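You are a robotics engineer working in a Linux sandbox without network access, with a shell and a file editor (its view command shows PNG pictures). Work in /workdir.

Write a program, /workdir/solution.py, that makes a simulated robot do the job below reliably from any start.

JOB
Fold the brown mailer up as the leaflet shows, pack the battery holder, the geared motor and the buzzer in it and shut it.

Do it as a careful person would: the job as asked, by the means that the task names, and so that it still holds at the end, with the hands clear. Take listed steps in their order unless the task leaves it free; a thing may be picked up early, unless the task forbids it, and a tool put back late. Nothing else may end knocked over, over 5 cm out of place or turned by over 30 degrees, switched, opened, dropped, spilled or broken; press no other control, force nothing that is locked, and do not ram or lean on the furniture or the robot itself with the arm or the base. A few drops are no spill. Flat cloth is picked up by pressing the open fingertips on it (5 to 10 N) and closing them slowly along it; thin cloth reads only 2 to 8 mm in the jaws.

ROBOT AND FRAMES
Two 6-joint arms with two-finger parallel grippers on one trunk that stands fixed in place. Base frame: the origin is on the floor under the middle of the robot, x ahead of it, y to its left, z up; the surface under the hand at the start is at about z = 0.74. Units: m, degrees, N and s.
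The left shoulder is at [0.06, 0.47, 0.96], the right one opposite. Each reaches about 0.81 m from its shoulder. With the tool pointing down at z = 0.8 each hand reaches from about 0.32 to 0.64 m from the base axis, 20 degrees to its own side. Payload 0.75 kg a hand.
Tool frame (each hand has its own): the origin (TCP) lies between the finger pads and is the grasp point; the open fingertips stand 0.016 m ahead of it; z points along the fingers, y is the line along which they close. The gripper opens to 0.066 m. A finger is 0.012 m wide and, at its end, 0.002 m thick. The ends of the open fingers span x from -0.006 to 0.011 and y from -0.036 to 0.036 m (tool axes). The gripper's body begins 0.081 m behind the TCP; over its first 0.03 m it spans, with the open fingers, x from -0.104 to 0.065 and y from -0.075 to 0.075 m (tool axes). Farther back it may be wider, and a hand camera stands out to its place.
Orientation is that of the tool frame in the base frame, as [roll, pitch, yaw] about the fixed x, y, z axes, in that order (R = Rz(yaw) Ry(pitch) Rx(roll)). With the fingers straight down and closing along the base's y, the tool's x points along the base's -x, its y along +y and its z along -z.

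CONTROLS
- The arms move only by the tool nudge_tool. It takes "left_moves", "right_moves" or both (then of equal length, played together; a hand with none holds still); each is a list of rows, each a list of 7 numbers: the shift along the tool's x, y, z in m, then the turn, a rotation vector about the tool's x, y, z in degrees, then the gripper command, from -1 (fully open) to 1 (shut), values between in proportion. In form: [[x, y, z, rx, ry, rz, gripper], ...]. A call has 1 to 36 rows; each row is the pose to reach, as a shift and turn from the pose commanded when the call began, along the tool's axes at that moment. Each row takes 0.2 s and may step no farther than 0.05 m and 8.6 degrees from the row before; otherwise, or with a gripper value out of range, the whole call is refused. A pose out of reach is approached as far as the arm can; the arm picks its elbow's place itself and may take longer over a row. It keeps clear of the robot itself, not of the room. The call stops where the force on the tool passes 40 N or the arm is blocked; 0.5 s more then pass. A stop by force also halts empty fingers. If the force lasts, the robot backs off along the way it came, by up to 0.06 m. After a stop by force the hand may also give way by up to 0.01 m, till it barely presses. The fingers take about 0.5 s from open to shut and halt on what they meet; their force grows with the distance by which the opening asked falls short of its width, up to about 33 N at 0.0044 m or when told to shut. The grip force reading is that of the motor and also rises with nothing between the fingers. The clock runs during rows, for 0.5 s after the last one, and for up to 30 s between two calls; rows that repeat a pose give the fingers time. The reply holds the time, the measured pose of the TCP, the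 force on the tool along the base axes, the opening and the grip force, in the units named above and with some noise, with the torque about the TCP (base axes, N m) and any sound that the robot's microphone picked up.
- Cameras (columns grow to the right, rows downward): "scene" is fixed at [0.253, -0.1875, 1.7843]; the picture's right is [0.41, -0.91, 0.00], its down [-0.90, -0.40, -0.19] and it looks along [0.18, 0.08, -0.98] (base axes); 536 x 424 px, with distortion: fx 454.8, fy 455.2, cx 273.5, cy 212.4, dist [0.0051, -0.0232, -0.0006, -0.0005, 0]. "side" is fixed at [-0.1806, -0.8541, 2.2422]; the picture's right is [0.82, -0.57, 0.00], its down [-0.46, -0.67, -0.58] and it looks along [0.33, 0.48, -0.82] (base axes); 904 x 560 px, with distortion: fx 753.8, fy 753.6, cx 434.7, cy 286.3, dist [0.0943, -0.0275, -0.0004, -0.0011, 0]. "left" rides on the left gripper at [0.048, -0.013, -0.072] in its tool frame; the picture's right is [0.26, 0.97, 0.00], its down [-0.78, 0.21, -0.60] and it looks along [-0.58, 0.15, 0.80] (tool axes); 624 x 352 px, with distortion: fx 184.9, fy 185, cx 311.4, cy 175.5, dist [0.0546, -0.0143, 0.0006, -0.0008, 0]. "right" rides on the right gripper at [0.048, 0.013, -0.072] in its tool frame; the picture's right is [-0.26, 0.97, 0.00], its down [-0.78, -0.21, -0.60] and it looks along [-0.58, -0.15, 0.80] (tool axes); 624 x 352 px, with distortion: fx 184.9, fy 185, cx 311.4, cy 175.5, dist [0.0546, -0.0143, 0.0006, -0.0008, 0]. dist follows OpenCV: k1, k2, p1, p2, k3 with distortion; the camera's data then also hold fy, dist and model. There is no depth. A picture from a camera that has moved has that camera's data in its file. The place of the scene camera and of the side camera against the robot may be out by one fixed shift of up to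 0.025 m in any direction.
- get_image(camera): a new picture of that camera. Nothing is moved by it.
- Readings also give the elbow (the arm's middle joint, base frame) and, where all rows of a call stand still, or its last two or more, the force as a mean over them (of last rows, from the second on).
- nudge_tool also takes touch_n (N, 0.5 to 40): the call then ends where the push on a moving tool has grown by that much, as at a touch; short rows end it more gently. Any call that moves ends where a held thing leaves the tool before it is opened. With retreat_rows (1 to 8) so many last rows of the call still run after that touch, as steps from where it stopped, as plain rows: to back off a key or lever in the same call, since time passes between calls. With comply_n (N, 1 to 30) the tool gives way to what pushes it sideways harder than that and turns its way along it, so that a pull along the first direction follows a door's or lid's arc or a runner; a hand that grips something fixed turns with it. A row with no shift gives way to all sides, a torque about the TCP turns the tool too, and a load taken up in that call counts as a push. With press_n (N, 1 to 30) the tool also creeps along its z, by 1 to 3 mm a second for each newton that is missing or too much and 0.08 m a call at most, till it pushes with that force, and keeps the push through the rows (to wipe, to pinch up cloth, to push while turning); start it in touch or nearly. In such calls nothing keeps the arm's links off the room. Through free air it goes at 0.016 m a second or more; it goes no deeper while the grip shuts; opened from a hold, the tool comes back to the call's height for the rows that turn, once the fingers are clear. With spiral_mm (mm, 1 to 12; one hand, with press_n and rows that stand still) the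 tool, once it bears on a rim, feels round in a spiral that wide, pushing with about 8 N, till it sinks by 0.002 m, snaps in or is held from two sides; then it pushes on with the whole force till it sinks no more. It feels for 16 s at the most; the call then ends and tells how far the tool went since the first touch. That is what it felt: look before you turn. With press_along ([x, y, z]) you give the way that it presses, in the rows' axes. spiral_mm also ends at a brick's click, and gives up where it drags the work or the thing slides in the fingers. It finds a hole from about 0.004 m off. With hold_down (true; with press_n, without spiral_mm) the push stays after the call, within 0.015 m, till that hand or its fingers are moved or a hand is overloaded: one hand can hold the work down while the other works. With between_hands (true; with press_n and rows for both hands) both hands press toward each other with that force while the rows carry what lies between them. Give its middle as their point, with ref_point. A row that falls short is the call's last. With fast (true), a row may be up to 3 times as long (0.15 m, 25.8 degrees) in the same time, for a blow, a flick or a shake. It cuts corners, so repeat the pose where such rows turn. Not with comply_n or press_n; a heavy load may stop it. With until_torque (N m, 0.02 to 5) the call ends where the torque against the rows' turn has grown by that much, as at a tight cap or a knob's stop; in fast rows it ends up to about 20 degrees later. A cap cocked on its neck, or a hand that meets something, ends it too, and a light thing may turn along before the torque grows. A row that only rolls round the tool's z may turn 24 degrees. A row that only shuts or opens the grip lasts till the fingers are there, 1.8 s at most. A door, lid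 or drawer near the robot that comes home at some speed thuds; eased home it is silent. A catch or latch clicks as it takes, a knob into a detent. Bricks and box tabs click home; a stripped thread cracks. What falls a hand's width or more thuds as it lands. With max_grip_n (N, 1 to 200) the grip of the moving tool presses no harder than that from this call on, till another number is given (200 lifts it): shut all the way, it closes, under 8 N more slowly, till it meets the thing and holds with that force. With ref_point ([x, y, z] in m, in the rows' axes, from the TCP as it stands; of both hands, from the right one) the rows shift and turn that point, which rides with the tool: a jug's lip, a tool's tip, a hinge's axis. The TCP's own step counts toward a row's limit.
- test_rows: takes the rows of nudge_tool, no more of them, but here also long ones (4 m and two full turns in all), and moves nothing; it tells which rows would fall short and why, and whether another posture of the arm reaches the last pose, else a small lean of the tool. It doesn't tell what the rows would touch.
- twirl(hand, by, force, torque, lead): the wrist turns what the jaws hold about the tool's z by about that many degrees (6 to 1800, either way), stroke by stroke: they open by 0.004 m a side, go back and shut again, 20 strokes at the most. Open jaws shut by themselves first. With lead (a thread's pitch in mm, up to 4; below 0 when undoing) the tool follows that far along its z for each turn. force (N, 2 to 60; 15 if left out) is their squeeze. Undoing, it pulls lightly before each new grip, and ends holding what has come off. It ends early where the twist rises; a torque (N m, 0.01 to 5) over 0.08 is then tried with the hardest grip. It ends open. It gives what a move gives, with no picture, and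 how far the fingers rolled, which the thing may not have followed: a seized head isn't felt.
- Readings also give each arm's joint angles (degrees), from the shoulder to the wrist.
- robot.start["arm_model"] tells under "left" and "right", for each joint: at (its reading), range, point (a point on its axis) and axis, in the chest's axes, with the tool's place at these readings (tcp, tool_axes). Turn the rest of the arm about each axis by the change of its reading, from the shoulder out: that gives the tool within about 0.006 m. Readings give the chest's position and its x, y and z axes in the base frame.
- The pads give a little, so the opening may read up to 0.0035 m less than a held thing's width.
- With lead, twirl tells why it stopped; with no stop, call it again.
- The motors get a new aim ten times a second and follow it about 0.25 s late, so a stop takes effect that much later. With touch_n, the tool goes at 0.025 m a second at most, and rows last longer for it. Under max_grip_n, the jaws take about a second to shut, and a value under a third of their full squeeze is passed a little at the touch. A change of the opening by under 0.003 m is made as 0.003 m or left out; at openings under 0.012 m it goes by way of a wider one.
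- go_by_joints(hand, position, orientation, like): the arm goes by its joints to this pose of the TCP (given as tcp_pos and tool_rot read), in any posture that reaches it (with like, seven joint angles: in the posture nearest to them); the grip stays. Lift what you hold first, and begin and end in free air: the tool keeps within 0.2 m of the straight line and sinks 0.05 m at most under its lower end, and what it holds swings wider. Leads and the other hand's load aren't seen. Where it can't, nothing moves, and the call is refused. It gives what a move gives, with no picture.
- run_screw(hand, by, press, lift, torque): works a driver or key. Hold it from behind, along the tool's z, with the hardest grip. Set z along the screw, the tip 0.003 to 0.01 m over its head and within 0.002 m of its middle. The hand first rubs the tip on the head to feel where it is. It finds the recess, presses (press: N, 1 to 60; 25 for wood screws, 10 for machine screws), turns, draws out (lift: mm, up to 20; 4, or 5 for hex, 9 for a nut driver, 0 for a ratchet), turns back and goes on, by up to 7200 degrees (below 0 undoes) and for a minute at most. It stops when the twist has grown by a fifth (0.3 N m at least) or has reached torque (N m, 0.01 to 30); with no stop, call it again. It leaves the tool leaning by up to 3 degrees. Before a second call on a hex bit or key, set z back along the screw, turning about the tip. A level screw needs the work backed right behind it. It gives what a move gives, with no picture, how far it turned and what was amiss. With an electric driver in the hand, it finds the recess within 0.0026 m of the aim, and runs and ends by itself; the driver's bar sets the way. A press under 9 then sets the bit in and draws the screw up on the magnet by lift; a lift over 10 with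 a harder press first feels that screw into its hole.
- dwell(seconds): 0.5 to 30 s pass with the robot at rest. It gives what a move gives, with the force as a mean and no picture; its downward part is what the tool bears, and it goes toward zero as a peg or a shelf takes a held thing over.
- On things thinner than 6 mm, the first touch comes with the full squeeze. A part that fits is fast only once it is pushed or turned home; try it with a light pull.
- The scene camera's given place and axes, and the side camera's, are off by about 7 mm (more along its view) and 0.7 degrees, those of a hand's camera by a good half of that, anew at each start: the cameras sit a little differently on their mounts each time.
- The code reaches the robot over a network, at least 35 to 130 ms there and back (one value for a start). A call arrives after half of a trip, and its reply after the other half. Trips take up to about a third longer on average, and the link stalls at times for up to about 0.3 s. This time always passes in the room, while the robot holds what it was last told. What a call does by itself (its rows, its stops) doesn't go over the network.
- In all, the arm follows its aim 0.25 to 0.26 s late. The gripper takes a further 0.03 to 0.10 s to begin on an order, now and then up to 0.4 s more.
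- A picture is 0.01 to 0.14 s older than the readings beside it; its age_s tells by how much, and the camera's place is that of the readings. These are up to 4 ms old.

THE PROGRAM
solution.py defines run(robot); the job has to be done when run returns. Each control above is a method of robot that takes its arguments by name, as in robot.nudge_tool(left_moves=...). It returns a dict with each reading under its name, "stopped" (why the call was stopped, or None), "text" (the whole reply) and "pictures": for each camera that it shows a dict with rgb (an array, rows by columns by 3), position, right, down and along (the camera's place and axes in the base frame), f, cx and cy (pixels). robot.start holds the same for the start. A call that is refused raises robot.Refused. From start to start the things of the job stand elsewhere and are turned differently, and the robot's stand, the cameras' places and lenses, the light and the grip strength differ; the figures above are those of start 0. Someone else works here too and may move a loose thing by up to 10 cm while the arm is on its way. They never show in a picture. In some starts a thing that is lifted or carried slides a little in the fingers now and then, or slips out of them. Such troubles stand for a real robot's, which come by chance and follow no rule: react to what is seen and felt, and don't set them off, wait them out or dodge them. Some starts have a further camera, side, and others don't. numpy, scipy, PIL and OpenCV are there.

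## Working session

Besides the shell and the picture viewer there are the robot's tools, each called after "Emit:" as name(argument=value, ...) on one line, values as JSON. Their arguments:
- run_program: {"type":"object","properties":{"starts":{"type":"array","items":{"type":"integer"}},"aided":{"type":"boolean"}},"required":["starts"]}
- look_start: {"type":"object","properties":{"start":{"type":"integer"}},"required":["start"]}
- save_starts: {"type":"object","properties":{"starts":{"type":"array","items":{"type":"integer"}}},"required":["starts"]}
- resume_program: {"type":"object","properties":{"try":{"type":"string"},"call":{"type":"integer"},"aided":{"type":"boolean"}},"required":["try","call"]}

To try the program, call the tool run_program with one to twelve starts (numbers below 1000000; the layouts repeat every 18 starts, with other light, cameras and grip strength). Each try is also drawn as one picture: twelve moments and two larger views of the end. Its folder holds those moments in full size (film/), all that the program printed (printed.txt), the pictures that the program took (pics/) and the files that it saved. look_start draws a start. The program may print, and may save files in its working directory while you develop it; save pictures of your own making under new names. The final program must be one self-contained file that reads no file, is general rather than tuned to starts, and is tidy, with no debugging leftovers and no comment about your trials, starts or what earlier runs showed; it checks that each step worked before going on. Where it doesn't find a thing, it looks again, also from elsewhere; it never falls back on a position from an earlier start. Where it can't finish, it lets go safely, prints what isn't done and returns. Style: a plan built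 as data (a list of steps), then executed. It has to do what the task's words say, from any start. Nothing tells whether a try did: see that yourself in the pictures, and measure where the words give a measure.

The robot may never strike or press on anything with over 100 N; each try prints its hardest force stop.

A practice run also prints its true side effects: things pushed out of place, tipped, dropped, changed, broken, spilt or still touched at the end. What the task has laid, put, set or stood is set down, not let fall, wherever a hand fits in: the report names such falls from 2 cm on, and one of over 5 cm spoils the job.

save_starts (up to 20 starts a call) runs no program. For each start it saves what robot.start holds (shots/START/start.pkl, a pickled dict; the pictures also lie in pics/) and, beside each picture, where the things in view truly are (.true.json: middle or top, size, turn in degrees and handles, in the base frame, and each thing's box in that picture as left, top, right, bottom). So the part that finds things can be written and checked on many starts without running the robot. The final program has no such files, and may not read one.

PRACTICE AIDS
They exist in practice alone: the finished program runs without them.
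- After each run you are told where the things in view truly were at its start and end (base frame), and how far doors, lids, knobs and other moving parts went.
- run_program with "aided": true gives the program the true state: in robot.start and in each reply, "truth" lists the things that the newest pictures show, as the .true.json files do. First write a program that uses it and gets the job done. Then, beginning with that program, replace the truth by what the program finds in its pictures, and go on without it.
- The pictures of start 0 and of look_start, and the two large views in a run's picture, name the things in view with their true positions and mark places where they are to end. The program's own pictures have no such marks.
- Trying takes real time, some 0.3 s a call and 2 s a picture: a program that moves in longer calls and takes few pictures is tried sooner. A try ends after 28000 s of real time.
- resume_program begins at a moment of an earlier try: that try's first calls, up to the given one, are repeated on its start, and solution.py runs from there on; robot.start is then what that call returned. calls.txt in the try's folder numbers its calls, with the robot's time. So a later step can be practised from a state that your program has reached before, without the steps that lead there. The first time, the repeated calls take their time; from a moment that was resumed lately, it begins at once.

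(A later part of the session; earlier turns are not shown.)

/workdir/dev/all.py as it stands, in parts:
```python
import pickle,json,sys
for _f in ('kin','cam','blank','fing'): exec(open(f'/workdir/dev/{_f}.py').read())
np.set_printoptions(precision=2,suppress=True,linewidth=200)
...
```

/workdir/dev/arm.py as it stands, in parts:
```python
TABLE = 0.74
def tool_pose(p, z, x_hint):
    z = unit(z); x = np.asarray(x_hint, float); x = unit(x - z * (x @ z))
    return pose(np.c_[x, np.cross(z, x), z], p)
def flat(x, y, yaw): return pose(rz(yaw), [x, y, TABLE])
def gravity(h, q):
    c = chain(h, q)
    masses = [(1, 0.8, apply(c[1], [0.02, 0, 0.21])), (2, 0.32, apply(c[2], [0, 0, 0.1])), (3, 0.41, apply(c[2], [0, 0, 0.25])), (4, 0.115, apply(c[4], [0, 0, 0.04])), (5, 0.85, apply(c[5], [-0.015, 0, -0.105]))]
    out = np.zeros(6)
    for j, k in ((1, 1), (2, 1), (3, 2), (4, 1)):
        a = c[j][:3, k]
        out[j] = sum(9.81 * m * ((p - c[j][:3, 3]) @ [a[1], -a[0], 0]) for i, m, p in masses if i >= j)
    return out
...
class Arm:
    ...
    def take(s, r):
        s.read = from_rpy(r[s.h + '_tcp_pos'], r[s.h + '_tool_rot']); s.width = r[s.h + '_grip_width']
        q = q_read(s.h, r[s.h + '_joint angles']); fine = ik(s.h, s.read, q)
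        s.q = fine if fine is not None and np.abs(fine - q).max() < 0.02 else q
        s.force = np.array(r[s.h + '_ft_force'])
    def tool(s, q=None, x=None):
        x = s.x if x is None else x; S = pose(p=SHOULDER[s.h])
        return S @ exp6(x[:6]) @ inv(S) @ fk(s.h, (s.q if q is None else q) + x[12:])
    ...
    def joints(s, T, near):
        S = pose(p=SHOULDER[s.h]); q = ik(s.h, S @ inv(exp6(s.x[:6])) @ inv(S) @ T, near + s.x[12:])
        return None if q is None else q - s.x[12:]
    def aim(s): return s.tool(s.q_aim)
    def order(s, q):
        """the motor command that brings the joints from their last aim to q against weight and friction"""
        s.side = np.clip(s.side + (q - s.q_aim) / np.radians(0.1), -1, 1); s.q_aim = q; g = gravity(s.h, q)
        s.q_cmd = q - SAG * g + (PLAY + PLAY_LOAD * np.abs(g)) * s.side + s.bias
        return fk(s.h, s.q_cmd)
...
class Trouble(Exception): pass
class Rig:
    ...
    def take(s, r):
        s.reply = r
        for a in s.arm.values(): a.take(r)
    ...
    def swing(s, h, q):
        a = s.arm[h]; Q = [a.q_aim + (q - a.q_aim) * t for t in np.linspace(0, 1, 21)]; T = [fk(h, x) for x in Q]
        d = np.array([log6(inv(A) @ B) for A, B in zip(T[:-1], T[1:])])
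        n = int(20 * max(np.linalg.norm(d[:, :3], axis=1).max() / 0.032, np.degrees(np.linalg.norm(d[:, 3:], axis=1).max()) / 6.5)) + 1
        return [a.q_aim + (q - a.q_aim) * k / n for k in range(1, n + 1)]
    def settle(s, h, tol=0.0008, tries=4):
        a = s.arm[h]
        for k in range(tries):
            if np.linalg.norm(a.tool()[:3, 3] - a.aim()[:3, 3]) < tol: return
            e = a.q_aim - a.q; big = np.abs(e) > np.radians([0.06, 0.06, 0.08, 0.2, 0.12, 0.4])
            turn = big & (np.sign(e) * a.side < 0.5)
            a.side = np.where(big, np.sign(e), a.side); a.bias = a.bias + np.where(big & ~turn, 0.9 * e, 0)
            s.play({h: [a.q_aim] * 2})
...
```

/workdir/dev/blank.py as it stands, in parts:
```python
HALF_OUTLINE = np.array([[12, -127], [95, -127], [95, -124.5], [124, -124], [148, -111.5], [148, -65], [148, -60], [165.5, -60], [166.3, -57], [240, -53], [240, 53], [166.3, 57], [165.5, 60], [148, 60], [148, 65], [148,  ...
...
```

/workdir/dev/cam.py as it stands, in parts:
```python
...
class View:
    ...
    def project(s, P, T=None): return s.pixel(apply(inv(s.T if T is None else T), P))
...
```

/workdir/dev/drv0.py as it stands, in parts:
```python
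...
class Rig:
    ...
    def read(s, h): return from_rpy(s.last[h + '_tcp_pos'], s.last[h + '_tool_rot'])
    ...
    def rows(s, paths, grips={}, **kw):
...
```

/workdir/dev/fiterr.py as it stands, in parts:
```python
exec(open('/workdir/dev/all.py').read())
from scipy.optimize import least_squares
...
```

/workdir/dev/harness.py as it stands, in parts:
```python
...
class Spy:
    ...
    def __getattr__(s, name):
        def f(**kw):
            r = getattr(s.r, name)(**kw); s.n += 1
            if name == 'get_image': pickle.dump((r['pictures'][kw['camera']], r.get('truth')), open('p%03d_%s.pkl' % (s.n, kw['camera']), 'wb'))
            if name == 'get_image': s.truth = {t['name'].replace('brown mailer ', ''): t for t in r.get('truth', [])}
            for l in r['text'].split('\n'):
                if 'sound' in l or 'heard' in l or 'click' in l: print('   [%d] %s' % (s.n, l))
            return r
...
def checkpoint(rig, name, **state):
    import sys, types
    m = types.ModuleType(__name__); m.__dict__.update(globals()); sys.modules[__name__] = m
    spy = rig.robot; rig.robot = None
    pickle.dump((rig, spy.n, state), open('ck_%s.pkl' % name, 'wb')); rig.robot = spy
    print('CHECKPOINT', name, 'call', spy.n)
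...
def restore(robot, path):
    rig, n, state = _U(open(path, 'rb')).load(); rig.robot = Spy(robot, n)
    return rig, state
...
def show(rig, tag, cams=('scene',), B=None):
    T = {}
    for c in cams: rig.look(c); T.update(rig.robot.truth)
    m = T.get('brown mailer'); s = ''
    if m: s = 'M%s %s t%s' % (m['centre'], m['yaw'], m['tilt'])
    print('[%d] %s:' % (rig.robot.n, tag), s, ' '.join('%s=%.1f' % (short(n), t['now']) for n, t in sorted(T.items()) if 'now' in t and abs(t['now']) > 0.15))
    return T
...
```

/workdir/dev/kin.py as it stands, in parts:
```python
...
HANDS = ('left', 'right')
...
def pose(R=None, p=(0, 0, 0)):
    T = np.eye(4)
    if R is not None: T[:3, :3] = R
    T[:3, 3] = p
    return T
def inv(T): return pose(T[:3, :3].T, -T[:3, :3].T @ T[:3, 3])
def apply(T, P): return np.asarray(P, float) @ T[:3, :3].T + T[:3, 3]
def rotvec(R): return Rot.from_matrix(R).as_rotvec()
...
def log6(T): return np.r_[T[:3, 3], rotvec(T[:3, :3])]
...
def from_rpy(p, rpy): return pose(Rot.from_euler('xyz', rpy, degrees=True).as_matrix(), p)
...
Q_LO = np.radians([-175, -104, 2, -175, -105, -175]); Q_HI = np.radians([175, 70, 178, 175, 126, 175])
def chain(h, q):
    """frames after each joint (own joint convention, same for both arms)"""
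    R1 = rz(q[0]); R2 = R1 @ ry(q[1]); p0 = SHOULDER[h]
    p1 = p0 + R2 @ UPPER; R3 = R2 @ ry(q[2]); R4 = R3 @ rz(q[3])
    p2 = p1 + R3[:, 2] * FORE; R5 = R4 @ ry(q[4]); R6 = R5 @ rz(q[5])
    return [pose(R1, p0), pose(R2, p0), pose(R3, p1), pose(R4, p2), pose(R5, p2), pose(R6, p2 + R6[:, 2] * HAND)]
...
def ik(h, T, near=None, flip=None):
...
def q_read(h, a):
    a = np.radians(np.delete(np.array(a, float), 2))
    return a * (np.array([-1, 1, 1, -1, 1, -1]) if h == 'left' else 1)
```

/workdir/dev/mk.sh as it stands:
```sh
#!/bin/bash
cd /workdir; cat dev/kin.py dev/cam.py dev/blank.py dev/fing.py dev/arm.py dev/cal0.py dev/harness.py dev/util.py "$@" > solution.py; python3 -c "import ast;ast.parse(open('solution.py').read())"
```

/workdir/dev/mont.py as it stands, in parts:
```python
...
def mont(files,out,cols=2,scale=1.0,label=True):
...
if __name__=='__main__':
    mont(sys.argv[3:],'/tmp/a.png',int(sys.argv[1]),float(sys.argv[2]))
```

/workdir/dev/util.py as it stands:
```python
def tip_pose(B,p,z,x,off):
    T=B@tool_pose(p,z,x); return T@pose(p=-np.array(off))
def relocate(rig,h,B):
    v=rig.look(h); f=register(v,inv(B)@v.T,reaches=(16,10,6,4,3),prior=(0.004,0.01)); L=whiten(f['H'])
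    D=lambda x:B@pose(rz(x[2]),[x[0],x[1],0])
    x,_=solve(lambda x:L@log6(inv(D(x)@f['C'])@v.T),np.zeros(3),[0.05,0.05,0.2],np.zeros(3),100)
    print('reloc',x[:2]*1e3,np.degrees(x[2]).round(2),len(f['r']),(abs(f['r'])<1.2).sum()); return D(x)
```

View /workdir/start0/pics/000_scene.png

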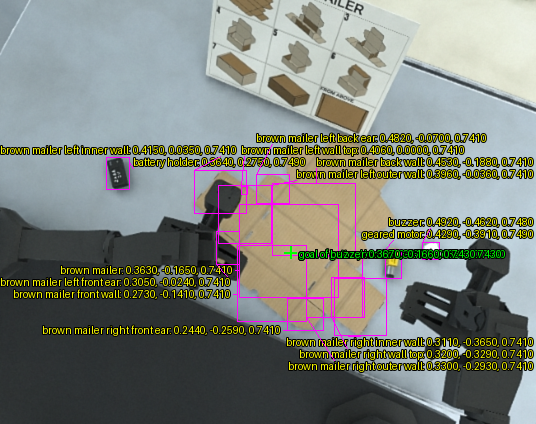

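```bash
cd /workdir; cat shots/14/pics/*scene.true.json 2>/dev/null | head -c 6000; ls shots/14 shots/14/pics; ls runs/009_start14; cat runs/009_start14/printed.txt | tail -30
```

```text
{"time_s": 0.0, "things": [{"name": "brown mailer", "centre": [0.309, -0.025, 0.741], "size": [0.196, 0.118, 0.003], "yaw": -104.0, "tilt": 0, "foot_top_z": [0.74, 0.743], "box": [245, 211, 339, 273]}, {"name": "battery holder", "centre": [0.396, 0.338, 0.749], "size": [0.068, 0.034, 0.018], "yaw": 33.0, "tilt": 0, "foot_top_z": [0.74, 0.758], "box": [109, 207, 141, 240]}, {"name": "brown mailer inside", "top": [0.313, -0.026, 0.743], "size": [0.152, 0.091], "yaw": -104.0}, {"name": "geared motor", "centre": [0.352, -0.459, 0.749], "size": [0.065, 0.034, 0.019], "yaw": 122.0, "tilt": 0, "foot_top_z": [0.74, 0.759], "box": [466, 184, 494, 209]}, {"name": "buzzer", "centre": [0.489, -0.262, 0.748], "size": [0.048, 0.033, 0.017], "yaw": 80.0, "tilt": 0, "foot_top_z": [0.74, 0.757], "box": [372, 142, 393, 158]}, {"name": "brown mailer left outer wall", "centre": [0.341, 0.104, 0.741], "moves": "turns", "axis": [0.97, -0.24, 0.0], "pivot": [0.333, 0.071, 0.741], "now": -0.0, "shut_open": [90.0, 0.0], "box": [213, 209, 251, 263]}, {"name": "brown mailer left back ear", "centre": [0.428, 0.071, 0.741], "handles": [[0.429, 0.092, 0.741]], "moves": "turns", "axis": [0.97, -0.24, 0.0], "pivot": [0.423, 0.045, 0.741], "now": 0.0, "shut_open": [90.0, 0.0]}, {"name": "brown mailer left wall top", "centre": [0.35, 0.14, 0.741], "moves": "turns", "axis": [0.97, -0.24, 0.0], "pivot": [0.35, 0.137, 0.741], "now": 0.0, "shut_open": [90.0, 0.0], "box": [212, 242, 217, 258]}, {"name": "brown mailer left front ear", "centre": [0.25, 0.115, 0.741], "handles": [[0.259, 0.134, 0.741]], "moves": "turns", "axis":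 [0.97, -0.24, 0.0], "pivot": [0.241, 0.09, 0.741], "now": -0.0, "shut_open": [90.0, 0.0], "box": [218, 261, 246, 292]}, {"name": "brown mailer right back ear", "centre": [0.368, -0.165, 0.741], "handles": [[0.36, -0.184, 0.741]], "moves": "turns", "axis": [-0.97, 0.24, 0.0], "pivot": [0.377, -0.14, 0.741], "now": 0.0, "shut_open": [90.0, 0.0], "box": [337, 192, 363, 221]}, {"name": "brown mailer back wall", "centre": [0.399, -0.047, 0.741], "moves": "turns", "axis": [-0.24, -0.97, 0.0], "pivot": [0.366, -0.039, 0.741], "now": -0.0, "shut_open": [90.0, 0.0], "box": [256, 185, 340, 220]}, {"name": "brown mailer left inner wall", "centre": [0.359, 0.176, 0.741], "handles": [[0.366, 0.201, 0.741]], "moves": "turns", "axis": [0.97, -0.24, 0.0], "pivot": [0.351, 0.143, 0.741], "now": 0.0, "shut_open": [90.0, 0.0], "box": [182, 231, 213, 257]}, {"name": "brown mailer right lid wing", "centre": [0.461, -0.179, 0.741], "handles": [[0.466, -0.206, 0.741]], "moves": "turns", "axis": [-0.97, 0.24, 0.0], "pivot": [0.465, -0.154, 0.741], "now": 0.0, "shut_open": [90.0, 0.0], "box": [336, 146, 365, 189]}, {"name": "brown mailer right inner wall", "centre": [0.259, -0.225, 0.741], "handles": [[0.253, -0.25, 0.741]], "moves": "turns", "axis": [-0.97, 0.24, 0.0], "pivot": [0.267, -0.193, 0.741], "now": 0.0, "shut_open": [90.0, 0.0], "box": [367, 226, 402, 277]}, {"name": "brown mailer front wall", "centre": [0.219, -0.002, 0.741], "moves": "turns", "axis": [0.24, 0.97, 0.0], "pivot": [0.252, -0.01, 0.741], "now": 0.0, "shut_open": [90.0, 0.0], "box": [242, 263, 333, 301]}, {"name": "brown mailer right wall top", "centre": [0.268, -0.189, 0.741], "moves": "turns", "axis": [-0.97, 0.24, 0.0], "pivot": [0.269, -0.186, 0.741], "now": 0.0, "shut_open": [90.0, 0.0], "box": [365, 225, 371, 276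]}]}shots/14:
pics
start.pkl

shots/14/pics:
000_left.json
000_left.png
000_left.true.json
000_right.json
000_right.png
000_right.true.json
000_scene.json
000_scene.png
000_scene.true.json
000_side.json
000_side.png
000_side.true.json
calls.txt
film
film.png
p109_left.pkl
p110_scene.pkl
p113_left.pkl
p115_left.pkl
p116_scene.pkl
p118_left.pkl
p119_scene.pkl
p121_left.pkl
p122_scene.pkl
p124_left.pkl
p125_scene.pkl
p127_left.pkl
p128_scene.pkl
p130_left.pkl
p131_scene.pkl
p133_left.pkl
p134_scene.pkl
p136_left.pkl
p137_scene.pkl
p139_left.pkl
p140_scene.pkl
p142_left.pkl
p143_scene.pkl
pics
printed.txt
solution.py
[110] closed [-281.4   -0.8   30.4]: M[0.313, -0.021, 0.741] -105.0 t0 LOW=12.8
reloc [-1.7  3.3] -0.84 139 137
[116] up70 [-119.9    1.6   56.8]: M[0.318, -0.019, 0.741] -106.0 t0 LIW=-57.0 LOW=101.1 LWT=-8.9
[119] free [-259.7   -0.4   12.1]: M[0.316, -0.019, 0.741] -105.0 t0 LIW=-41.2 LOW=50.1 LWT=-7.1
[122] up90 [-100.9    2.4   61.9]: M[0.318, -0.019, 0.741] -106.0 t0 LIW=-57.1 LOW=111.1 LWT=-9.6
[125] free [-260.5    0.1   11.6]: M[0.317, -0.018, 0.741] -105.0 t0 LIW=-42.3 LOW=55.3 LWT=-7.5
[128] up110 [-79.2   3.5  59.3]: M[0.318, -0.019, 0.741] -106.0 t0 LIW=-60.4 LOW=124.7 LWT=-9.4
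[131] free [-260.5   -0.5   11.8]: M[0.318, -0.019, 0.741] -106.0 t0 LIW=-37.9 LOW=62.6 LWT=-5.7
[134] up130 [-60.5   1.9  46.8]: M[0.318, -0.019, 0.741] -106.0 t0 LIW=-37.4 LOW=132.8 LWT=-5.5
[137] free [-258.    -0.7   10.5]: M[0.318, -0.019, 0.741] -106.0 t0 LIW=-37.9 LOW=68.2 LWT=-5.6
[140] up150 [-53.2   6.3  38.7]: M[0.321, -0.02, 0.741] -107.0 t0 LIW=-37.5 LOW=142.3 LWT=-5.6
[143] free [-258.8   -0.9   10.2]: M[0.321, -0.02, 0.741] -107.0 t0 LIW=-37.8 LOW=74.9 LWT=-5.6
Traceback (most recent call last):
  File "solution.py", line 373, in run
    rig.move(h,[P(-0.26,0,0.01,45),arc(0.11,8,45),arc(0.06,20,45)]+[arc(0.06,t,el(t)) for t in np.linspace(20,top,10)],step=0.01); rep('up%d'%top)
    ~~~~~~~~^^^^^^^^^^^^^^^^^^^^^^^^^^^^^^^^^^^^^^^^^^^^^^^^^^^^^^^^^^^^^^^^^^^^^^^^^^^^^^^^^^^^^^^^^^^^^^^^^^^^^^^^^^^^^^^^^^^^^
  File "solution.py", line 254, in move
    s.play({h: s.track(h, poses, step)}, None if grip is None else {h: grip}, **kw)
    ~~~~~~^^^^^^^^^^^^^^^^^^^^^^^^^^^^^^^^^^^^^^^^^^^^^^^^^^^^^^^^^^^^^^^^^^^^^^^^^
  File "solution.py", line 240, in play
    if s.reply['stopped']: raise Trouble(s.reply['stopped'])
                           ^^^^^^^^^^^^^^^^^^^^^^^^^^^^^^^^^
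<run_path>.Trouble: stopped in row 31 (right hand): the force on the tool passed its limit at 40 N (the readings are from after the stop); the commanded pose is now the measured one
```

```bash
cd /workdir/dev; cat all.py mont.py; cat > lay.py <<'E'
import sys,pickle,json;sys.path.insert(0,'/workdir/dev')
exec(open('/workdir/dev/all.py').read())
from mont import mont
ims=[]
xs=np.arange(0.55,-0.55,-0.0035); ys=np.arange(0.9,0.08,-0.0035)
for s in range(18):
    st=pickle.load(open('/workdir/shots/%d/start.pkl'%s,'rb')); v=View(st['pictures']['scene'])
    Y,X=np.meshgrid(xs,ys); uv=v.project(np.stack([X,Y,np.full_like(X,0.74)],-1)).astype(np.float32)
    im=cv2.remap(v.rgb,uv[...,0],uv[...,1],cv2.INTER_LINEAR)[...,::-1].copy()
    O=np.r_[HALF_OUTLINE,(HALF_OUTLINE*[-1,1])[::-1]]
    P=np.c_[0.34+O[:,1],-O[:,0]]
    cv2.polylines(im,[np.c_[(0.55-P[:,1])/0.0035,(0.9-P[:,0])/0.0035].round().astype(np.int32)],True,(0,0,255),1)
    cv2.putText(im,str(s),(3,18),0,0.7,(0,0,255),2); ims.append(im)
import os
if os.path.exists('/tmp/a.png'): os.remove('/tmp/a.png')
mont(ims,'/tmp/a.png',5,1.0)
E
python3 lay.py
```

```text
import pickle,json,sys
for _f in ('kin','cam','blank','fing'): exec(open(f'/workdir/dev/{_f}.py').read())
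np.set_printoptions(precision=2,suppress=True,linewidth=200)
def truthB(tr):
    m=[t for t in tr if t['name']=='brown mailer'][0]
    return pose(rz(np.radians(m['yaw'])),[m['centre'][0],m['centre'][1],0.74])
import sys,cv2,numpy as np
def mont(files,out,cols=2,scale=1.0,label=True):
    ims=[cv2.imread(f) if isinstance(f,str) else f for f in files]
    ims=[cv2.resize(i,None,fx=scale,fy=scale,interpolation=cv2.INTER_CUBIC if scale>1 else cv2.INTER_AREA) for i in ims]
    H=max(i.shape[0] for i in ims);W=max(i.shape[1] for i in ims)
    rows=(len(ims)+cols-1)//cols
    o=np.zeros((rows*H,cols*W,3),np.uint8)
    for k,i in enumerate(ims):
        y,x=k//cols*H,k%cols*W
        o[y:y+i.shape[0],x:x+i.shape[1]]=i
        if label and isinstance(files[k],str): cv2.putText(o,files[k].split('/')[-1][:-4],(x+3,y+14),0,0.5,(0,255,255),1)
    cv2.imwrite(out,o)
if __name__=='__main__':
    mont(sys.argv[3:],'/tmp/a.png',int(sys.argv[1]),float(sys.argv[2]))
```

View /tmp/a.png

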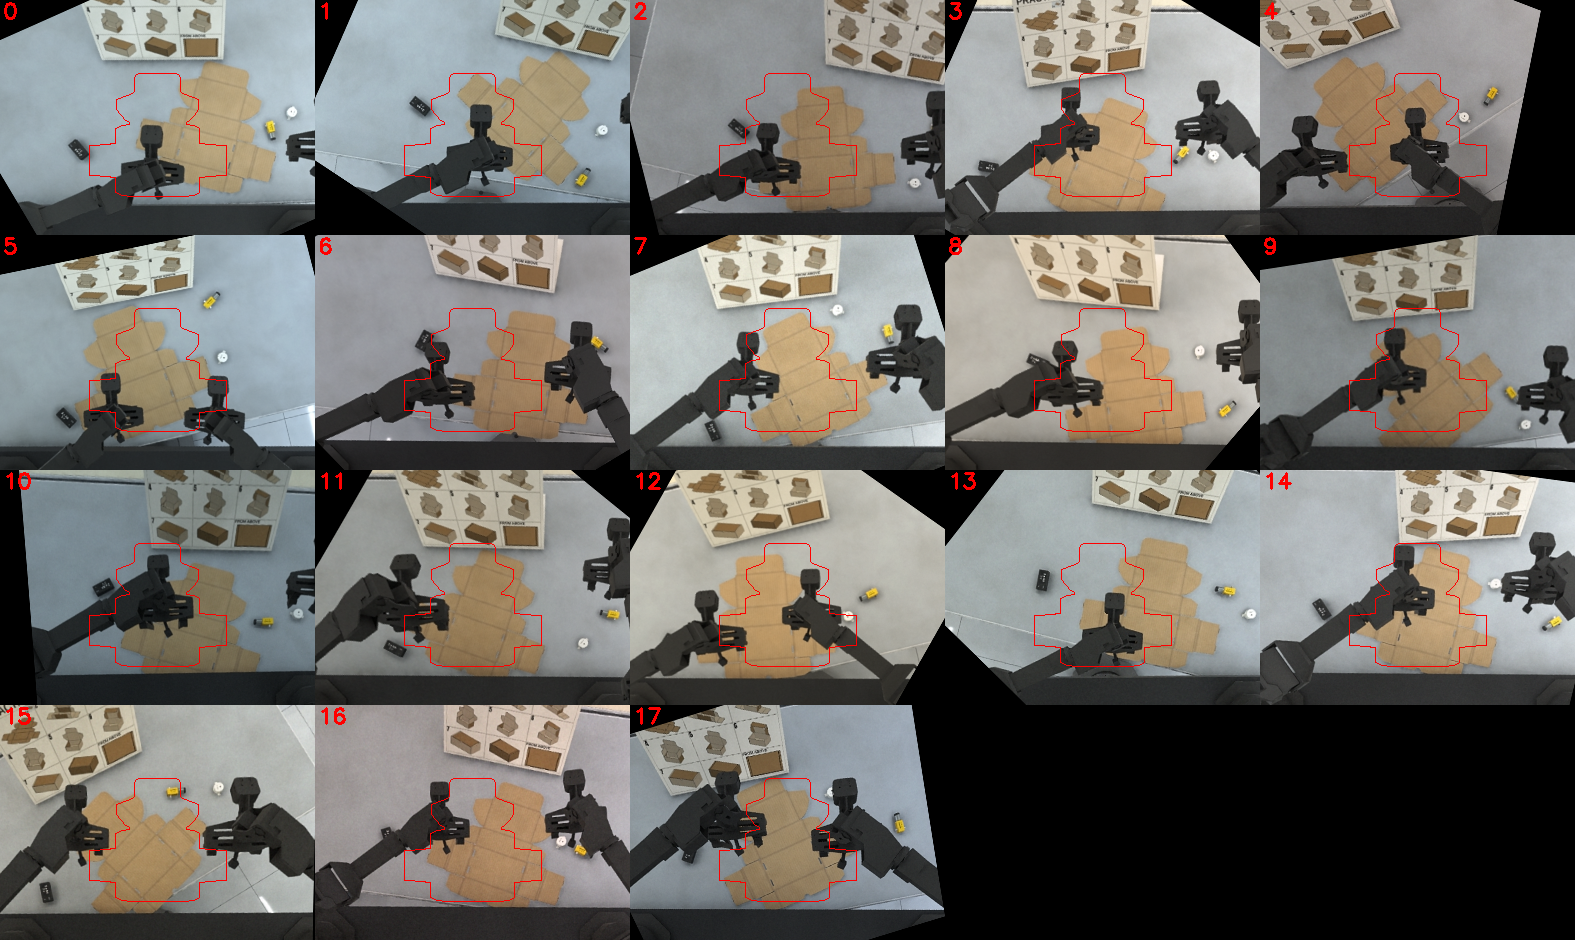

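```bash
cd /workdir; cat dev/drv0.py | head -50; ls runs/003_start14 | head; head -c 1500 runs/009_start14/calls.txt; tail -c 1500 runs/009_start14/calls.txt
```

```text
import pickle, time
def tool_pose(p, z, x_hint):
    z = unit(z); x = np.asarray(x_hint, float); x = unit(x - z * (x @ z))
    return pose(np.c_[x, np.cross(z, x), z], p)
class Rig:
    def __init__(s, robot):
        s.r = robot; s.last = robot.start; s.log = []
        s.cmd = {h: s.read(h) for h in HANDS}; s.grip = {h: -1.0 for h in HANDS}
    def read(s, h): return from_rpy(s.last[h + '_tcp_pos'], s.last[h + '_tool_rot'])
    def q(s, h): return q_read(h, s.last[h + '_joint angles'])
    def note(s, r, kind):
        s.last = r
        s.log.append(dict(kind=kind, cmd={h: s.cmd[h].copy() for h in HANDS}, r={k: v for k, v in r.items() if k not in ('pictures', 'truth')}))
    def sync(s, h, T):
        r = s.r.go_by_joints(hand=h, position=list(map(float, T[:3, 3])), orientation=list(map(float, Rot.from_matrix(T[:3, :3]).as_euler('xyz', degrees=True))))
        s.cmd[h] = T.copy(); s.note(r, 'sync'); return r
    def rows(s, paths, grips={}, **kw):
        n = max(len(p) for p in paths.values())
        for i in range(0, n, 36):
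            a = {}
            for h, p in paths.items():
                p = (list(p) + [p[-1]] * n)[:n][i:i + 36]
                s.grip[h] = grips.get(h, s.grip[h])
                v = [log6(inv(s.cmd[h]) @ T) for T in p]
                a[h + '_moves'] = [list(map(float, np.r_[x[:3], np.degrees(x[3:]), s.grip[h]])) for x in v]
                s.cmd[h] = p[-1].copy()
            r = s.r.nudge_tool(**a, **kw); s.note(r, 'move')
            if r['stopped']: print('STOPPED', r['stopped']); break
        return r
    def line(s, A, B, step=0.04, turn=7.5):
        d = B[:3, 3] - A[:3, 3]; w = rotvec(A[:3, :3].T @ B[:3, :3])
        n = int(max(np.linalg.norm(d) / step, np.degrees(np.linalg.norm(w)) / turn)) + 1
        return [pose(A[:3, :3] @ Rot.from_rotvec(w * k / n).as_matrix(), A[:3, 3] + d * k / n) for k in range(1, n + 1)]
    def go(s, h, T, g=None, step=0.04, **kw):
        return s.rows({h: s.line(s.cmd[h], T, step)}, {} if g is None else {h: g}, **kw)
    def shot(s, c):
        r = s.r.get_image(camera=c)
        s.log.append(dict(kind='shot', cam=c, pic=r['pictures'][c], truth=r.get('truth'), cmd={h: s.cmd[h].copy() for h in HANDS}, r=s.log[-1]['r'] if s.log else None))
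        return r
    def save(s): pickle.dump(s.log, open('log.pkl', 'wb'))
calls.txt
film
film.png
log.pkl
pics
printed.txt
solution.py
1 1.9 s go_by_joints
2 3.4 s go_by_joints
3 7.8 s nudge_tool
4 7.8 s get_image
5 11.4 s nudge_tool
6 11.5 s get_image
7 17.4 s nudge_tool
8 17.5 s get_image
9 21.1 s nudge_tool
10 21.1 s get_image
11 25.0 s nudge_tool
12 25.1 s get_image
13 28.5 s nudge_tool
14 28.6 s get_image
15 34.7 s nudge_tool
16 34.7 s get_image
17 38.8 s nudge_tool
18 38.9 s get_image
19 43.8 s nudge_tool
20 47.8 s nudge_tool
21 47.8 s get_image
22 51.8 s nudge_tool
23 51.9 s get_image
24 58.2 s nudge_tool
25 58.3 s get_image
26 61.8 s nudge_tool
27 61.8 s get_image
28 65.8 s nudge_tool
29 65.8 s get_image
30 69.3 s nudge_tool
31 69.3 s get_image
32 74.6 s nudge_tool
33 74.7 s get_image
34 79.0 s nudge_tool
35 79.0 s get_image
36 84.1 s nudge_tool
37 88.6 s nudge_tool
38 89.6 s nudge_tool
39 90.5 s nudge_tool
40 91.5 s nudge_tool
41 92.5 s nudge_tool
42 93.5 s nudge_tool
43 95.8 s nudge_tool
44 96.8 s nudge_tool
45 100.0 s nudge_tool
46 101.0 s nudge_tool
47 102.0 s nudge_tool
48 102.9 s nudge_tool
49 104.7 s nudge_tool
50 105.7 s nudge_tool
51 106.7 s nudge_tool
52 107.6 s nudge_tool
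53 108.6 s nudge_tool
54 111.2 s nudge_tool
55 112.2 s nudge_tool
56 113.1 s nudge_tool
57 114.1 s nudge_tool
58 115.1 s nudge_tool
59 116.0 s nudge_tool
60 117.0 s nudge_tool
61 118.0 s nudge_tool
62 119.0 s nudge_tool
63 119.9 s nudge_tool
64 121.0 s nudge_tool
65 122.1 s nudge_tool
66 123.1 s nudge_tool
67 124.0 s nudge_tool
68 124.8 s nudge_tool
69 125.8 s nudge_tool
70 126.8 s nudge_tool
71 127.7 s nudge_tool
72 128. s nudge_tool
78 135.6 s nudge_tool
79 136.3 s nudge_tool
80 137.1 s nudge_tool
81 138.1 s nudge_tool
82 141.3 s nudge_tool
83 141.3 s get_image
84 143.4 s nudge_tool
85 144.3 s nudge_tool
86 145.3 s nudge_tool
87 146.3 s nudge_tool
88 149.7 s nudge_tool
89 149.7 s get_image
90 151.3 s nudge_tool
91 151.4 s get_image
92 153.2 s nudge_tool
93 153.2 s get_image
94 155.2 s nudge_tool
95 155.3 s get_image
96 157.9 s nudge_tool
97 157.9 s get_image
98 158.9 s nudge_tool
99 162.3 s nudge_tool
100 162.4 s get_image
101 163.9 s nudge_tool
102 164.0 s get_image
103 166.0 s nudge_tool
104 166.1 s get_image
105 168.1 s nudge_tool
106 168.1 s get_image
107 174.3 s nudge_tool
108 175.5 s nudge_tool
109 175.5 s get_image
110 175.6 s get_image
111 177.8 s nudge_tool
112 179.4 s nudge_tool
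113 179.5 s get_image
114 185.2 s nudge_tool
115 185.2 s get_image
116 185.3 s get_image
117 190.3 s nudge_tool
118 190.4 s get_image
119 190.4 s get_image
120 195.7 s nudge_tool
121 195.7 s get_image
122 195.8 s get_image
123 200.8 s nudge_tool
124 200.9 s get_image
125 200.9 s get_image
126 207.9 s nudge_tool
127 208.0 s get_image
128 208.1 s get_image
129 214.9 s nudge_tool
130 214.9 s get_image
131 215.0 s get_image
132 222.0 s nudge_tool
133 222.1 s get_image
134 222.2 s get_image
135 229.0 s nudge_tool
136 229.0 s get_image
137 229.1 s get_image
138 236.1 s nudge_tool
139 236.2 s get_image
140 236.2 s get_image
141 243.0 s nudge_tool
142 243.1 s get_image
143 243.2 s get_image
144 249.9 s nudge_tool
```

```bash
cd /workdir/dev; cat > stiff.py <<'E'
exec(open('/workdir/dev/all.py').read())
exec(open('/workdir/dev/arm.py').read())
def jac(h,q):
    c=chain(h,q); p=c[5][:3,3]; J=np.zeros((6,6))
    for j,k in enumerate((2,1,1,2,1,2)):
        a=c[j][:3,k]; J[:3,j]=np.cross(a,p-c[j][:3,3]); J[3:,j]=a
    return J
for run in ('003_start14','003_start12'):
  L=pickle.load(open('/workdir/runs/%s/log.pkl'%run,'rb'))
  for h in HANDS:
    D=[];Tq=[];G=[]
    for e in L:
        if e['kind']!='move': continue
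        r=e['r']; q=q_read(h,r[h+'_joint angles']); q=ik(h,from_rpy(r[h+'_tcp_pos'],r[h+'_tool_rot']),q); qc=ik(h,e['cmd'][h],q)
        if qc is None or abs(q[4])<0.4 or np.abs(qc-q).max()>0.1: continue
        D.append(np.degrees(qc-q)); Tq.append(jac(h,q).T@np.r_[r[h+'_ft_force'],r[h+'_torque']]); G.append(gravity(h,q))
    D,Tq,G=map(np.array,(D,Tq,G)); print(run,h,len(D))
    for j in range(6):
        A=np.c_[D[:,j],G[:,j],np.ones(len(D))]; x=np.linalg.lstsq(A,Tq[:,j],rcond=None)[0]
        print('  j',j+1,x,'res %.3f'%(A@x-Tq[:,j]).std(),'tq std %.2f'%Tq[:,j].std(),'d std %.2f'%D[:,j].std())
E
python3 stiff.py
```

```text
003_start14 left 84
  j 1 [ 0.08  0.   -0.14] res 0.559 tq std 0.56 d std 0.14
  j 2 [-0.08  0.09 -0.4 ] res 0.553 tq std 0.61 d std 0.53
  j 3 [-3.37 -1.17  2.82] res 0.903 tq std 2.19 d std 0.56
  j 4 [ 0.19  0.75 -0.08] res 0.183 tq std 0.21 d std 0.32
  j 5 [ 1.93 -1.41 -0.77] res 1.403 tq std 1.53 d std 0.29
  j 6 [0. 0. 0.] res 0.042 tq std 0.04 d std 0.30
003_start14 right 84
  j 1 [0.63 0.   0.04] res 0.356 tq std 0.36 d std 0.11
  j 2 [-0.53  0.07 -0.76] res 0.588 tq std 0.66 d std 0.50
  j 3 [-3.91 -0.37 -0.21] res 1.093 tq std 1.91 d std 0.39
  j 4 [0.01 0.24 0.09] res 0.149 tq std 0.15 d std 0.29
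  j 5 [ 0.62 -0.33 -0.63] res 1.321 tq std 1.33 d std 0.24
  j 6 [-0.02  0.    0.01] res 0.047 tq std 0.05 d std 0.31
003_start12 left 84
  j 1 [-0.57  0.   -0.11] res 0.469 tq std 0.48 d std 0.15
  j 2 [-0.47 -0.09  0.76] res 0.608 tq std 0.68 d std 0.44
  j 3 [-3.09 -0.8   1.68] res 1.004 tq std 1.60 d std 0.44
  j 4 [ 0.27  0.74 -0.03] res 0.189 tq std 0.23 d std 0.30
  j 5 [ 0.94 -0.27 -0.11] res 1.005 tq std 1.03 d std 0.22
  j 6 [-0.03  0.    0.01] res 0.046 tq std 0.05 d std 0.31
003_start12 right 83
  j 1 [0.02 0.   0.03] res 0.613 tq std 0.61 d std 0.15
  j 2 [-0.06  0.11 -0.46] res 0.766 tq std 0.85 d std 0.62
  j 3 [-3.68 -0.61  0.65] res 1.375 tq std 2.30 d std 0.50
  j 4 [-0.01  0.14  0.09] res 0.147 tq std 0.15 d std 0.32
  j 5 [ 1.67  2.07 -0.95] res 1.605 tq std 1.67 d std 0.24
  j 6 [0. 0. 0.] res 0.039 tq std 0.04 d std 0.29
```

```bash
cd /workdir/dev; cat > ops0.py <<'E'
OPEN = 0.066; TIP = np.array([0.0035, 0, 0.0153]); OWN = {'left': -1, 'right': 1}; OTHER = {'left': 'right', 'right': 'left'}
def sind(a): return np.sin(np.radians(a))
def cosd(a): return np.cos(np.radians(a))
def way(az, el): return np.array([cosd(el) * cosd(az), cosd(el) * sind(az), -sind(el)])
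def stop(h, B, p, z, x, w=0.0, finger=None):
    """a pose and an opening, given in the box frame with X toward the hand's own side"""
    m = np.array([OWN[h], 1, 1]); T = tool_pose(m * p, m * z, m * np.asarray(x, float)); off = TIP.copy()
    if finger is not None: off[1] = np.sign(T[:3, 1] @ (m * finger)) * (w / 2 + 0.001)
    return B @ T @ pose(p=-off), w
def tip_of(rig, h, B, finger=None):
    a = rig.arm[h]; m = np.array([OWN[h], 1, 1]); T = inv(B) @ a.tool(); off = TIP.copy()
    if finger is not None: off[1] = np.sign(T[:3, 1] @ (m * finger)) * (a.width / 2 + 0.001)
    return m * apply(T, off)
def balls(a, q, w):
    """the hand and forearm as balls"""
    T = a.tool(q); c = chain(a.h, q + a.x[12:]); out = []
    for s in (1, -1):
        out += [(0.0035 - 0.075 * t, s * (w / 2 + 0.001 + 0.27 * t), 0.0153 - t, 0.005 + 0.2 * t) for t in (0.005, 0.02, 0.04, 0.06, 0.08)]
    out += [(x, y, z, 0.02) for x in (-0.015, 0.015) for y in (-0.055, -0.02, 0.02, 0.055) for z in (-0.1, -0.125)]
    out += [(-0.08, 0, -0.105, 0.027), (-0.05, 0, -0.125, 0.025), (0.048, 0, -0.09, 0.022), (0, 0, -0.16, 0.04), (0, 0, -0.2, 0.045)]
    out = np.array(out); P = apply(T, out[:, :3]); e, wr = c[2][:3, 3], c[3][:3, 3]
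    return np.r_[P, [wr + (e - wr) * t for t in (0.2, 0.4, 0.6, 0.8, 1)]], np.r_[out[:, 3], [0.04] * 5]
def gaps(rig, qs, ws):
    b = {h: balls(rig.arm[h], qs[h], ws[h]) for h in HANDS}; (P, r), (Q, u) = b['left'], b['right']
    hands = (np.linalg.norm(P[:, None] - Q[None], axis=2) - r[:, None] - u[None]).min()
    P, r = np.r_[P, Q], np.r_[r, u]; body = r > 0.019
    deck = (np.hypot(np.maximum(P[:, 0] - 0.176, 0), np.maximum(np.abs(P[:, 2] - 0.88) - 0.025, 0)) - r).min()
    return np.array([hands, deck, (P[body, 2] - r[body] - TABLE).min()])
def rows_for(rig, h, stops, step, turn=5.0):
    a = rig.arm[h]; q = a.q_aim; A = a.aim(); w0 = (1 - a.grip) / 2 * OPEN; out = []
    for T, w in stops:
        d = T[:3, 3] - A[:3, 3]; v = rotvec(A[:3, :3].T @ T[:3, :3])
        n = int(max(np.linalg.norm(d) / step, np.degrees(np.linalg.norm(v)) / turn, abs(w - w0) / 2 / step)) + 1
        for k in range(1, n + 1):
            q = a.joints(pose(A[:3, :3] @ Rot.from_rotvec(v * k / n).as_matrix(), A[:3, 3] + d * k / n), q)
            if q is None or (q < Q_LO + 0.02).any() or (q > Q_HI - 0.02).any(): raise Trouble('the %s hand cannot reach its aim %s' % (h, q if q is None else np.degrees(q)))
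            out.append((q, w0 + (w - w0) * k / n))
        A, w0 = T, w
    return out
def run_rows(rig, paths, **kw):
    n = max(len(p) for p in paths.values()); paths = {h: (list(p) + [p[-1]] * n)[:n] for h, p in paths.items()}
    now = {h: (rig.arm[h].q_aim, (1 - rig.arm[h].grip) / 2 * OPEN) for h in HANDS}
    g = np.min([gaps(rig, {h: paths[h][k][0] if h in paths else now[h][0] for h in HANDS}, {h: paths[h][k][1] if h in paths else now[h][1] for h in HANDS}) for k in range(n)], 0)
    q5 = min(abs(q[4]) for p in paths.values() for q, w in p)
    if g.min() < 0.008 or q5 < 0.35: print('   [%d] TIGHT hands/deck/table' % rig.robot.n, g * 1e3, 'q5 %.0f' % np.degrees(q5))
    if g.min() < -0.01: raise Trouble('collision')
    for i in range(0, n, 36):
        moves = {}
        for h, p in paths.items():
            a = rig.arm[h]; back = inv(a.cmd); rows = []
            for q, w in p[i:i + 36]:
                a.cmd = a.order(q); v = log6(back @ a.cmd); a.grip = float(np.clip(1 - 2 * w / OPEN, -1, 1)); rows.append(np.r_[v[:3], np.degrees(v[3:]), a.grip].tolist())
            moves[h + '_moves'] = rows
        rig.take(rig.robot.nudge_tool(**moves, **kw))
        if rig.reply['stopped']: raise Trouble(rig.reply['stopped'])
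def go(rig, h, stops, step=0.01, **kw): run_rows(rig, {h: rows_for(rig, h, stops, step)}, **kw)
def both(rig, stops, step=0.01, **kw):
    paths = {h: rows_for(rig, h, s, step) for h, s in stops.items()}; n = max(len(p) for p in paths.values())
    for h, p in paths.items():
        a = rig.arm[h]; Q = np.array([np.r_[a.q_aim, (1 - a.grip) / 2 * OPEN]] + [np.r_[q, w] for q, w in p])
        Q = np.stack([np.interp(np.arange(1, n + 1) / n * len(p), np.arange(len(Q)), c) for c in Q.T], 1); paths[h] = [(r[:6], r[6]) for r in Q]
    run_rows(rig, paths, **kw)
def fly(rig, stops):
    paths = {}
    for h, (T, w) in stops.items():
        a = rig.arm[h]; q = a.joints(T, np.r_[a.q_aim[:3], 0, 1.2, 0])
        if q is None: raise Trouble('no reach')
        q[3:] = (q[3:] + np.pi) % (2 * np.pi) - np.pi
        paths[h] = [(x, w) for x in rig.swing(h, q)]
    run_rows(rig, paths)
E
cat > exp7.py <<'E'
def run(robot):
    rig,st=restore(robot,'/workdir/runs/005_start14/ck_cal.pkl'); B=st['B']
    z=way(180,60); x=[0,-1,0]
    S=lambda h,B,hh,X=0.135:stop(h,B,[X,0,hh],z,x)
    fly(rig,{h:S(h,B,0.08) for h in HANDS}); both(rig,{h:[S(h,B,0.012)] for h in HANDS},0.02)
    B=relocate(rig,'left',B)
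    both(rig,{h:[S(h,B,0.000)] for h in HANDS},0.003)
    for h in HANDS: print(h,tip_of(rig,h,B)*1e3,rig.arm[h].force)
    show(rig,'pressed')
    G=flat(0.325,0,-np.pi/2)
    mid=lambda t:flat(*(B[:2,3]*(1-t)+G[:2,3]*t),np.arctan2(B[1,0],B[0,0])*(1-t)-np.pi/2*t)
    both(rig,{h:[S(h,mid(t),0.0) for t in (0.25,0.5,0.75,1)] for h in HANDS},0.006)
    for h in HANDS: print(h,tip_of(rig,h,G)*1e3,rig.arm[h].force)
    show(rig,'dragged')
    both(rig,{h:[S(h,G,0.012),S(h,G,0.06)] for h in HANDS},0.01)
    B=relocate(rig,'left',G); show(rig,'up',('scene','right'))
    checkpoint(rig,'std',B=B)
E
cd /workdir; sed -i 's#dev/util.py#dev/util.py dev/ops0.py#' dev/mk.sh; dev/mk.sh dev/exp7.py
```

```text
(no output)
```

Emit:
resume_program(try="005_start14", call=36, aided=true)

```text
start 14: the program ran to its end; ended at 97 s after 11 calls; force stops 0; side effects: none; picture: runs/010_start14/film.png
truly, at the start (base frame, m): brown mailer middle [0.309, -0.025, 0.741], turned -104.0 degrees; battery holder middle [0.396, 0.338, 0.749], turned 33.0 degrees; brown mailer inside top [0.313, -0.026, 0.743], turned -104.0 degrees; geared motor middle [0.352, -0.459, 0.749], turned 122.0 degrees; buzzer middle [0.489, -0.262, 0.748], turned 80.0 degrees; brown mailer left outer wall middle [0.341, 0.104, 0.741], turned to -0.0 degrees (shut 90.0, open 0.0); brown mailer left back ear middle [0.428, 0.071, 0.741], turned to 0.0 degrees (shut 90.0, open 0.0); brown mailer left wall top middle [0.35, 0.14, 0.741], turned to 0.0 degrees (shut 90.0, open 0.0); brown mailer left front ear middle [0.25, 0.115, 0.741], turned to -0.0 degrees (shut 90.0, open 0.0); brown mailer right back ear middle [0.368, -0.165, 0.741], turned to 0.0 degrees (shut 90.0, open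 0.0); brown mailer back wall middle [0.399, -0.047, 0.741], turned to -0.0 degrees (shut 90.0, open 0.0); brown mailer left inner wall middle [0.359, 0.176, 0.741], turned to 0.0 degrees (shut 90.0, open 0.0); brown mailer right lid wing middle [0.461, -0.179, 0.741], turned to 0.0 degrees (shut 90.0, open 0.0); brown mailer right inner wall middle [0.259, -0.225, 0.741], turned to 0.0 degrees (shut 90.0, open 0.0); brown mailer front wall middle [0.219, -0.002, 0.741], turned to 0.0 degrees (shut 90.0, open 0.0); brown mailer right wall top middle [0.268, -0.189, 0.741], turned to 0.0 degrees (shut 90.0, open 0.0)
truly, at the end (base frame, m): brown mailer middle [0.329, -0.002, 0.742], turned -93.0 degrees; battery holder middle [0.421, 0.413, 0.749], turned 35.0 degrees; brown mailer inside top [0.333, -0.002, 0.743], turned -93.0 degrees; geared motor middle [0.352, -0.459, 0.749], turned 122.0 degrees; buzzer middle [0.489, -0.262, 0.748], turned 80.0 degrees; brown mailer left outer wall middle [0.337, 0.131, 0.742], turned to 0.0 degrees (shut 90.0, open 0.0); brown mailer right outer wall middle [0.321, -0.134, 0.741], turned to -0.0 degrees (shut 90.0, open 0.0); brown mailer left wall top middle [0.339, 0.168, 0.742], turned to 0.0 degrees (shut 90.0, open 0.0); brown mailer right wall top middle [0.319, -0.171, 0.742], turned to 0.1 degrees (shut 90.0, open 0.0); brown mailer left inner wall middle [0.341, 0.205, 0.742], turned to -0.0 degrees (shut 90.0, open 0.0); brown mailer right inner wall middle [0.317, -0.208, 0.742], turned to 0.0 degrees (shut 90.0, open 0.0); brown mailer right back ear middle [0.414, -0.128, 0.742], turned to 0.0 degrees (shut 90.0, open 0.0); brown mailer left front ear middle [0.244, 0.125, 0.742], turned to 0.0 degrees (shut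 90.0, open 0.0); brown mailer left back ear middle [0.427, 0.114, 0.742], turned to 0.0 degrees (shut 90.0, open 0.0); brown mailer right front ear middle [0.231, -0.118, 0.742], turned to 0.0 degrees (shut 90.0, open 0.0); brown mailer back wall middle [0.422, -0.007, 0.742], turned to -0.0 degrees (shut 90.0, open 0.0)
truly, parts that move: brown mailer left outer wall turns from 90 (shut) to 0 (open) degrees: -0 at the start, -0 to -0 on the way, 0 at the end; brown mailer left back ear turns from 90 (shut) to 0 (open) degrees: 0 at the start, 0 to 0 on the way, 0 at the end; brown mailer left wall top turns from 90 (shut) to 0 (open) degrees: 0 at the start, 0 to 0 on the way, 0 at the end; brown mailer left front ear turns from 90 (shut) to 0 (open) degrees: -0 at the start, -0 to -0 on the way, 0 at the end; brown mailer right back ear turns from 90 (shut) to 0 (open) degrees: 0 at the start, 0 to 0 on the way, 0 at the end; brown mailer back wall turns from 90 (shut) to 0 (open) degrees: -0 at the start, -0 to -0 on the way, -0 at the end; brown mailer left inner wall turns from 90 (shut) to 0 (open) degrees: 0 at the start, 0 to 0 on the way, -0 at the end; brown mailer right lid wing turns from 90 (shut) to 0 (open) degrees: 0 at the start, 0 to 0 on the way, 0 at the end
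   [36] TIGHT hands/deck/table [250.   14.1 117. ] q5 12
   [37] TIGHT hands/deck/table [250.   13.6  49. ] q5 9
reloc [1.  0.4] 0.09 141 138
   [39] TIGHT hands/deck/table [250.   16.4  37. ] q5 11
left [134.4   0.9   3.5] [-5.4  6.5  8.6]
right [131.6   0.9   4.3] [-6.5 -7.9 14.8]
[41] pressed: M[0.309, -0.025, 0.741] -104.0 t0 
   [41] TIGHT hands/deck/table [249.9  25.8  37. ] q5 12
left [133.4   3.3   3.6] [ 5.6 -3.9 -1.5]
right [130.5  -4.2   3.8] [-8.4 -5.4 12.1]
[43] dragged: M[0.329, 0.0, 0.741] -94.0 t0 
reloc [ 3.5 -5. ] -2.71 120 106
[47] up: M[0.329, -0.002, 0.742] -93.0 t0 
CHECKPOINT std call 47
```

```bash
cd /workdir; cat > dev/exp8.py <<'E'
def run(robot):
    rig,st=restore(robot,'/workdir/runs/010_start14/ck_std.pkl'); B=st['B']
    x=[0,-1,0]; h='left'; o='right'
    H=lambda z:stop(o,B,[0.03,0.035,z],way(170,62),x)
    go(rig,o,[H(0.05),H(0.012)],0.02); go(rig,o,[H(-0.002)],0.003); print('hold',tip_of(rig,o,B)*1e3,rig.arm[o].force)
    dn=np.array([0,0,-1.])
    E=lambda X,Z,el=68,Y=-0.095:stop(h,B,[X,Y,Z],way(180,el),x,OPEN,dn)
    go(rig,h,[E(0.16,0.05),E(0.16,0.012)],0.02); B=relocate(rig,h,B)
    go(rig,h,[E(0.155,0.0012)],0.003); rig.settle(h,0.0005); print('low',tip_of(rig,h,B,dn)*1e3)
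    go(rig,h,[E(0.143,0.0012)],0.003); print('in',tip_of(rig,h,B,dn)*1e3); show(rig,'in',(h,))
    go(rig,h,[E(0.091+0.053*cosd(t),0.0012+0.053*sind(t)) for t in (10,20,30,40)],0.004); print('up',tip_of(rig,h,B,dn)*1e3); show(rig,'up',(h,'scene'))
    go(rig,h,[E(0.16,0.03),E(0.16,0.003)],0.006); show(rig,'free',(h,'scene'))
    checkpoint(rig,'ear',B=B)
E
dev/mk.sh dev/exp8.py
```

```text
(no output)
```

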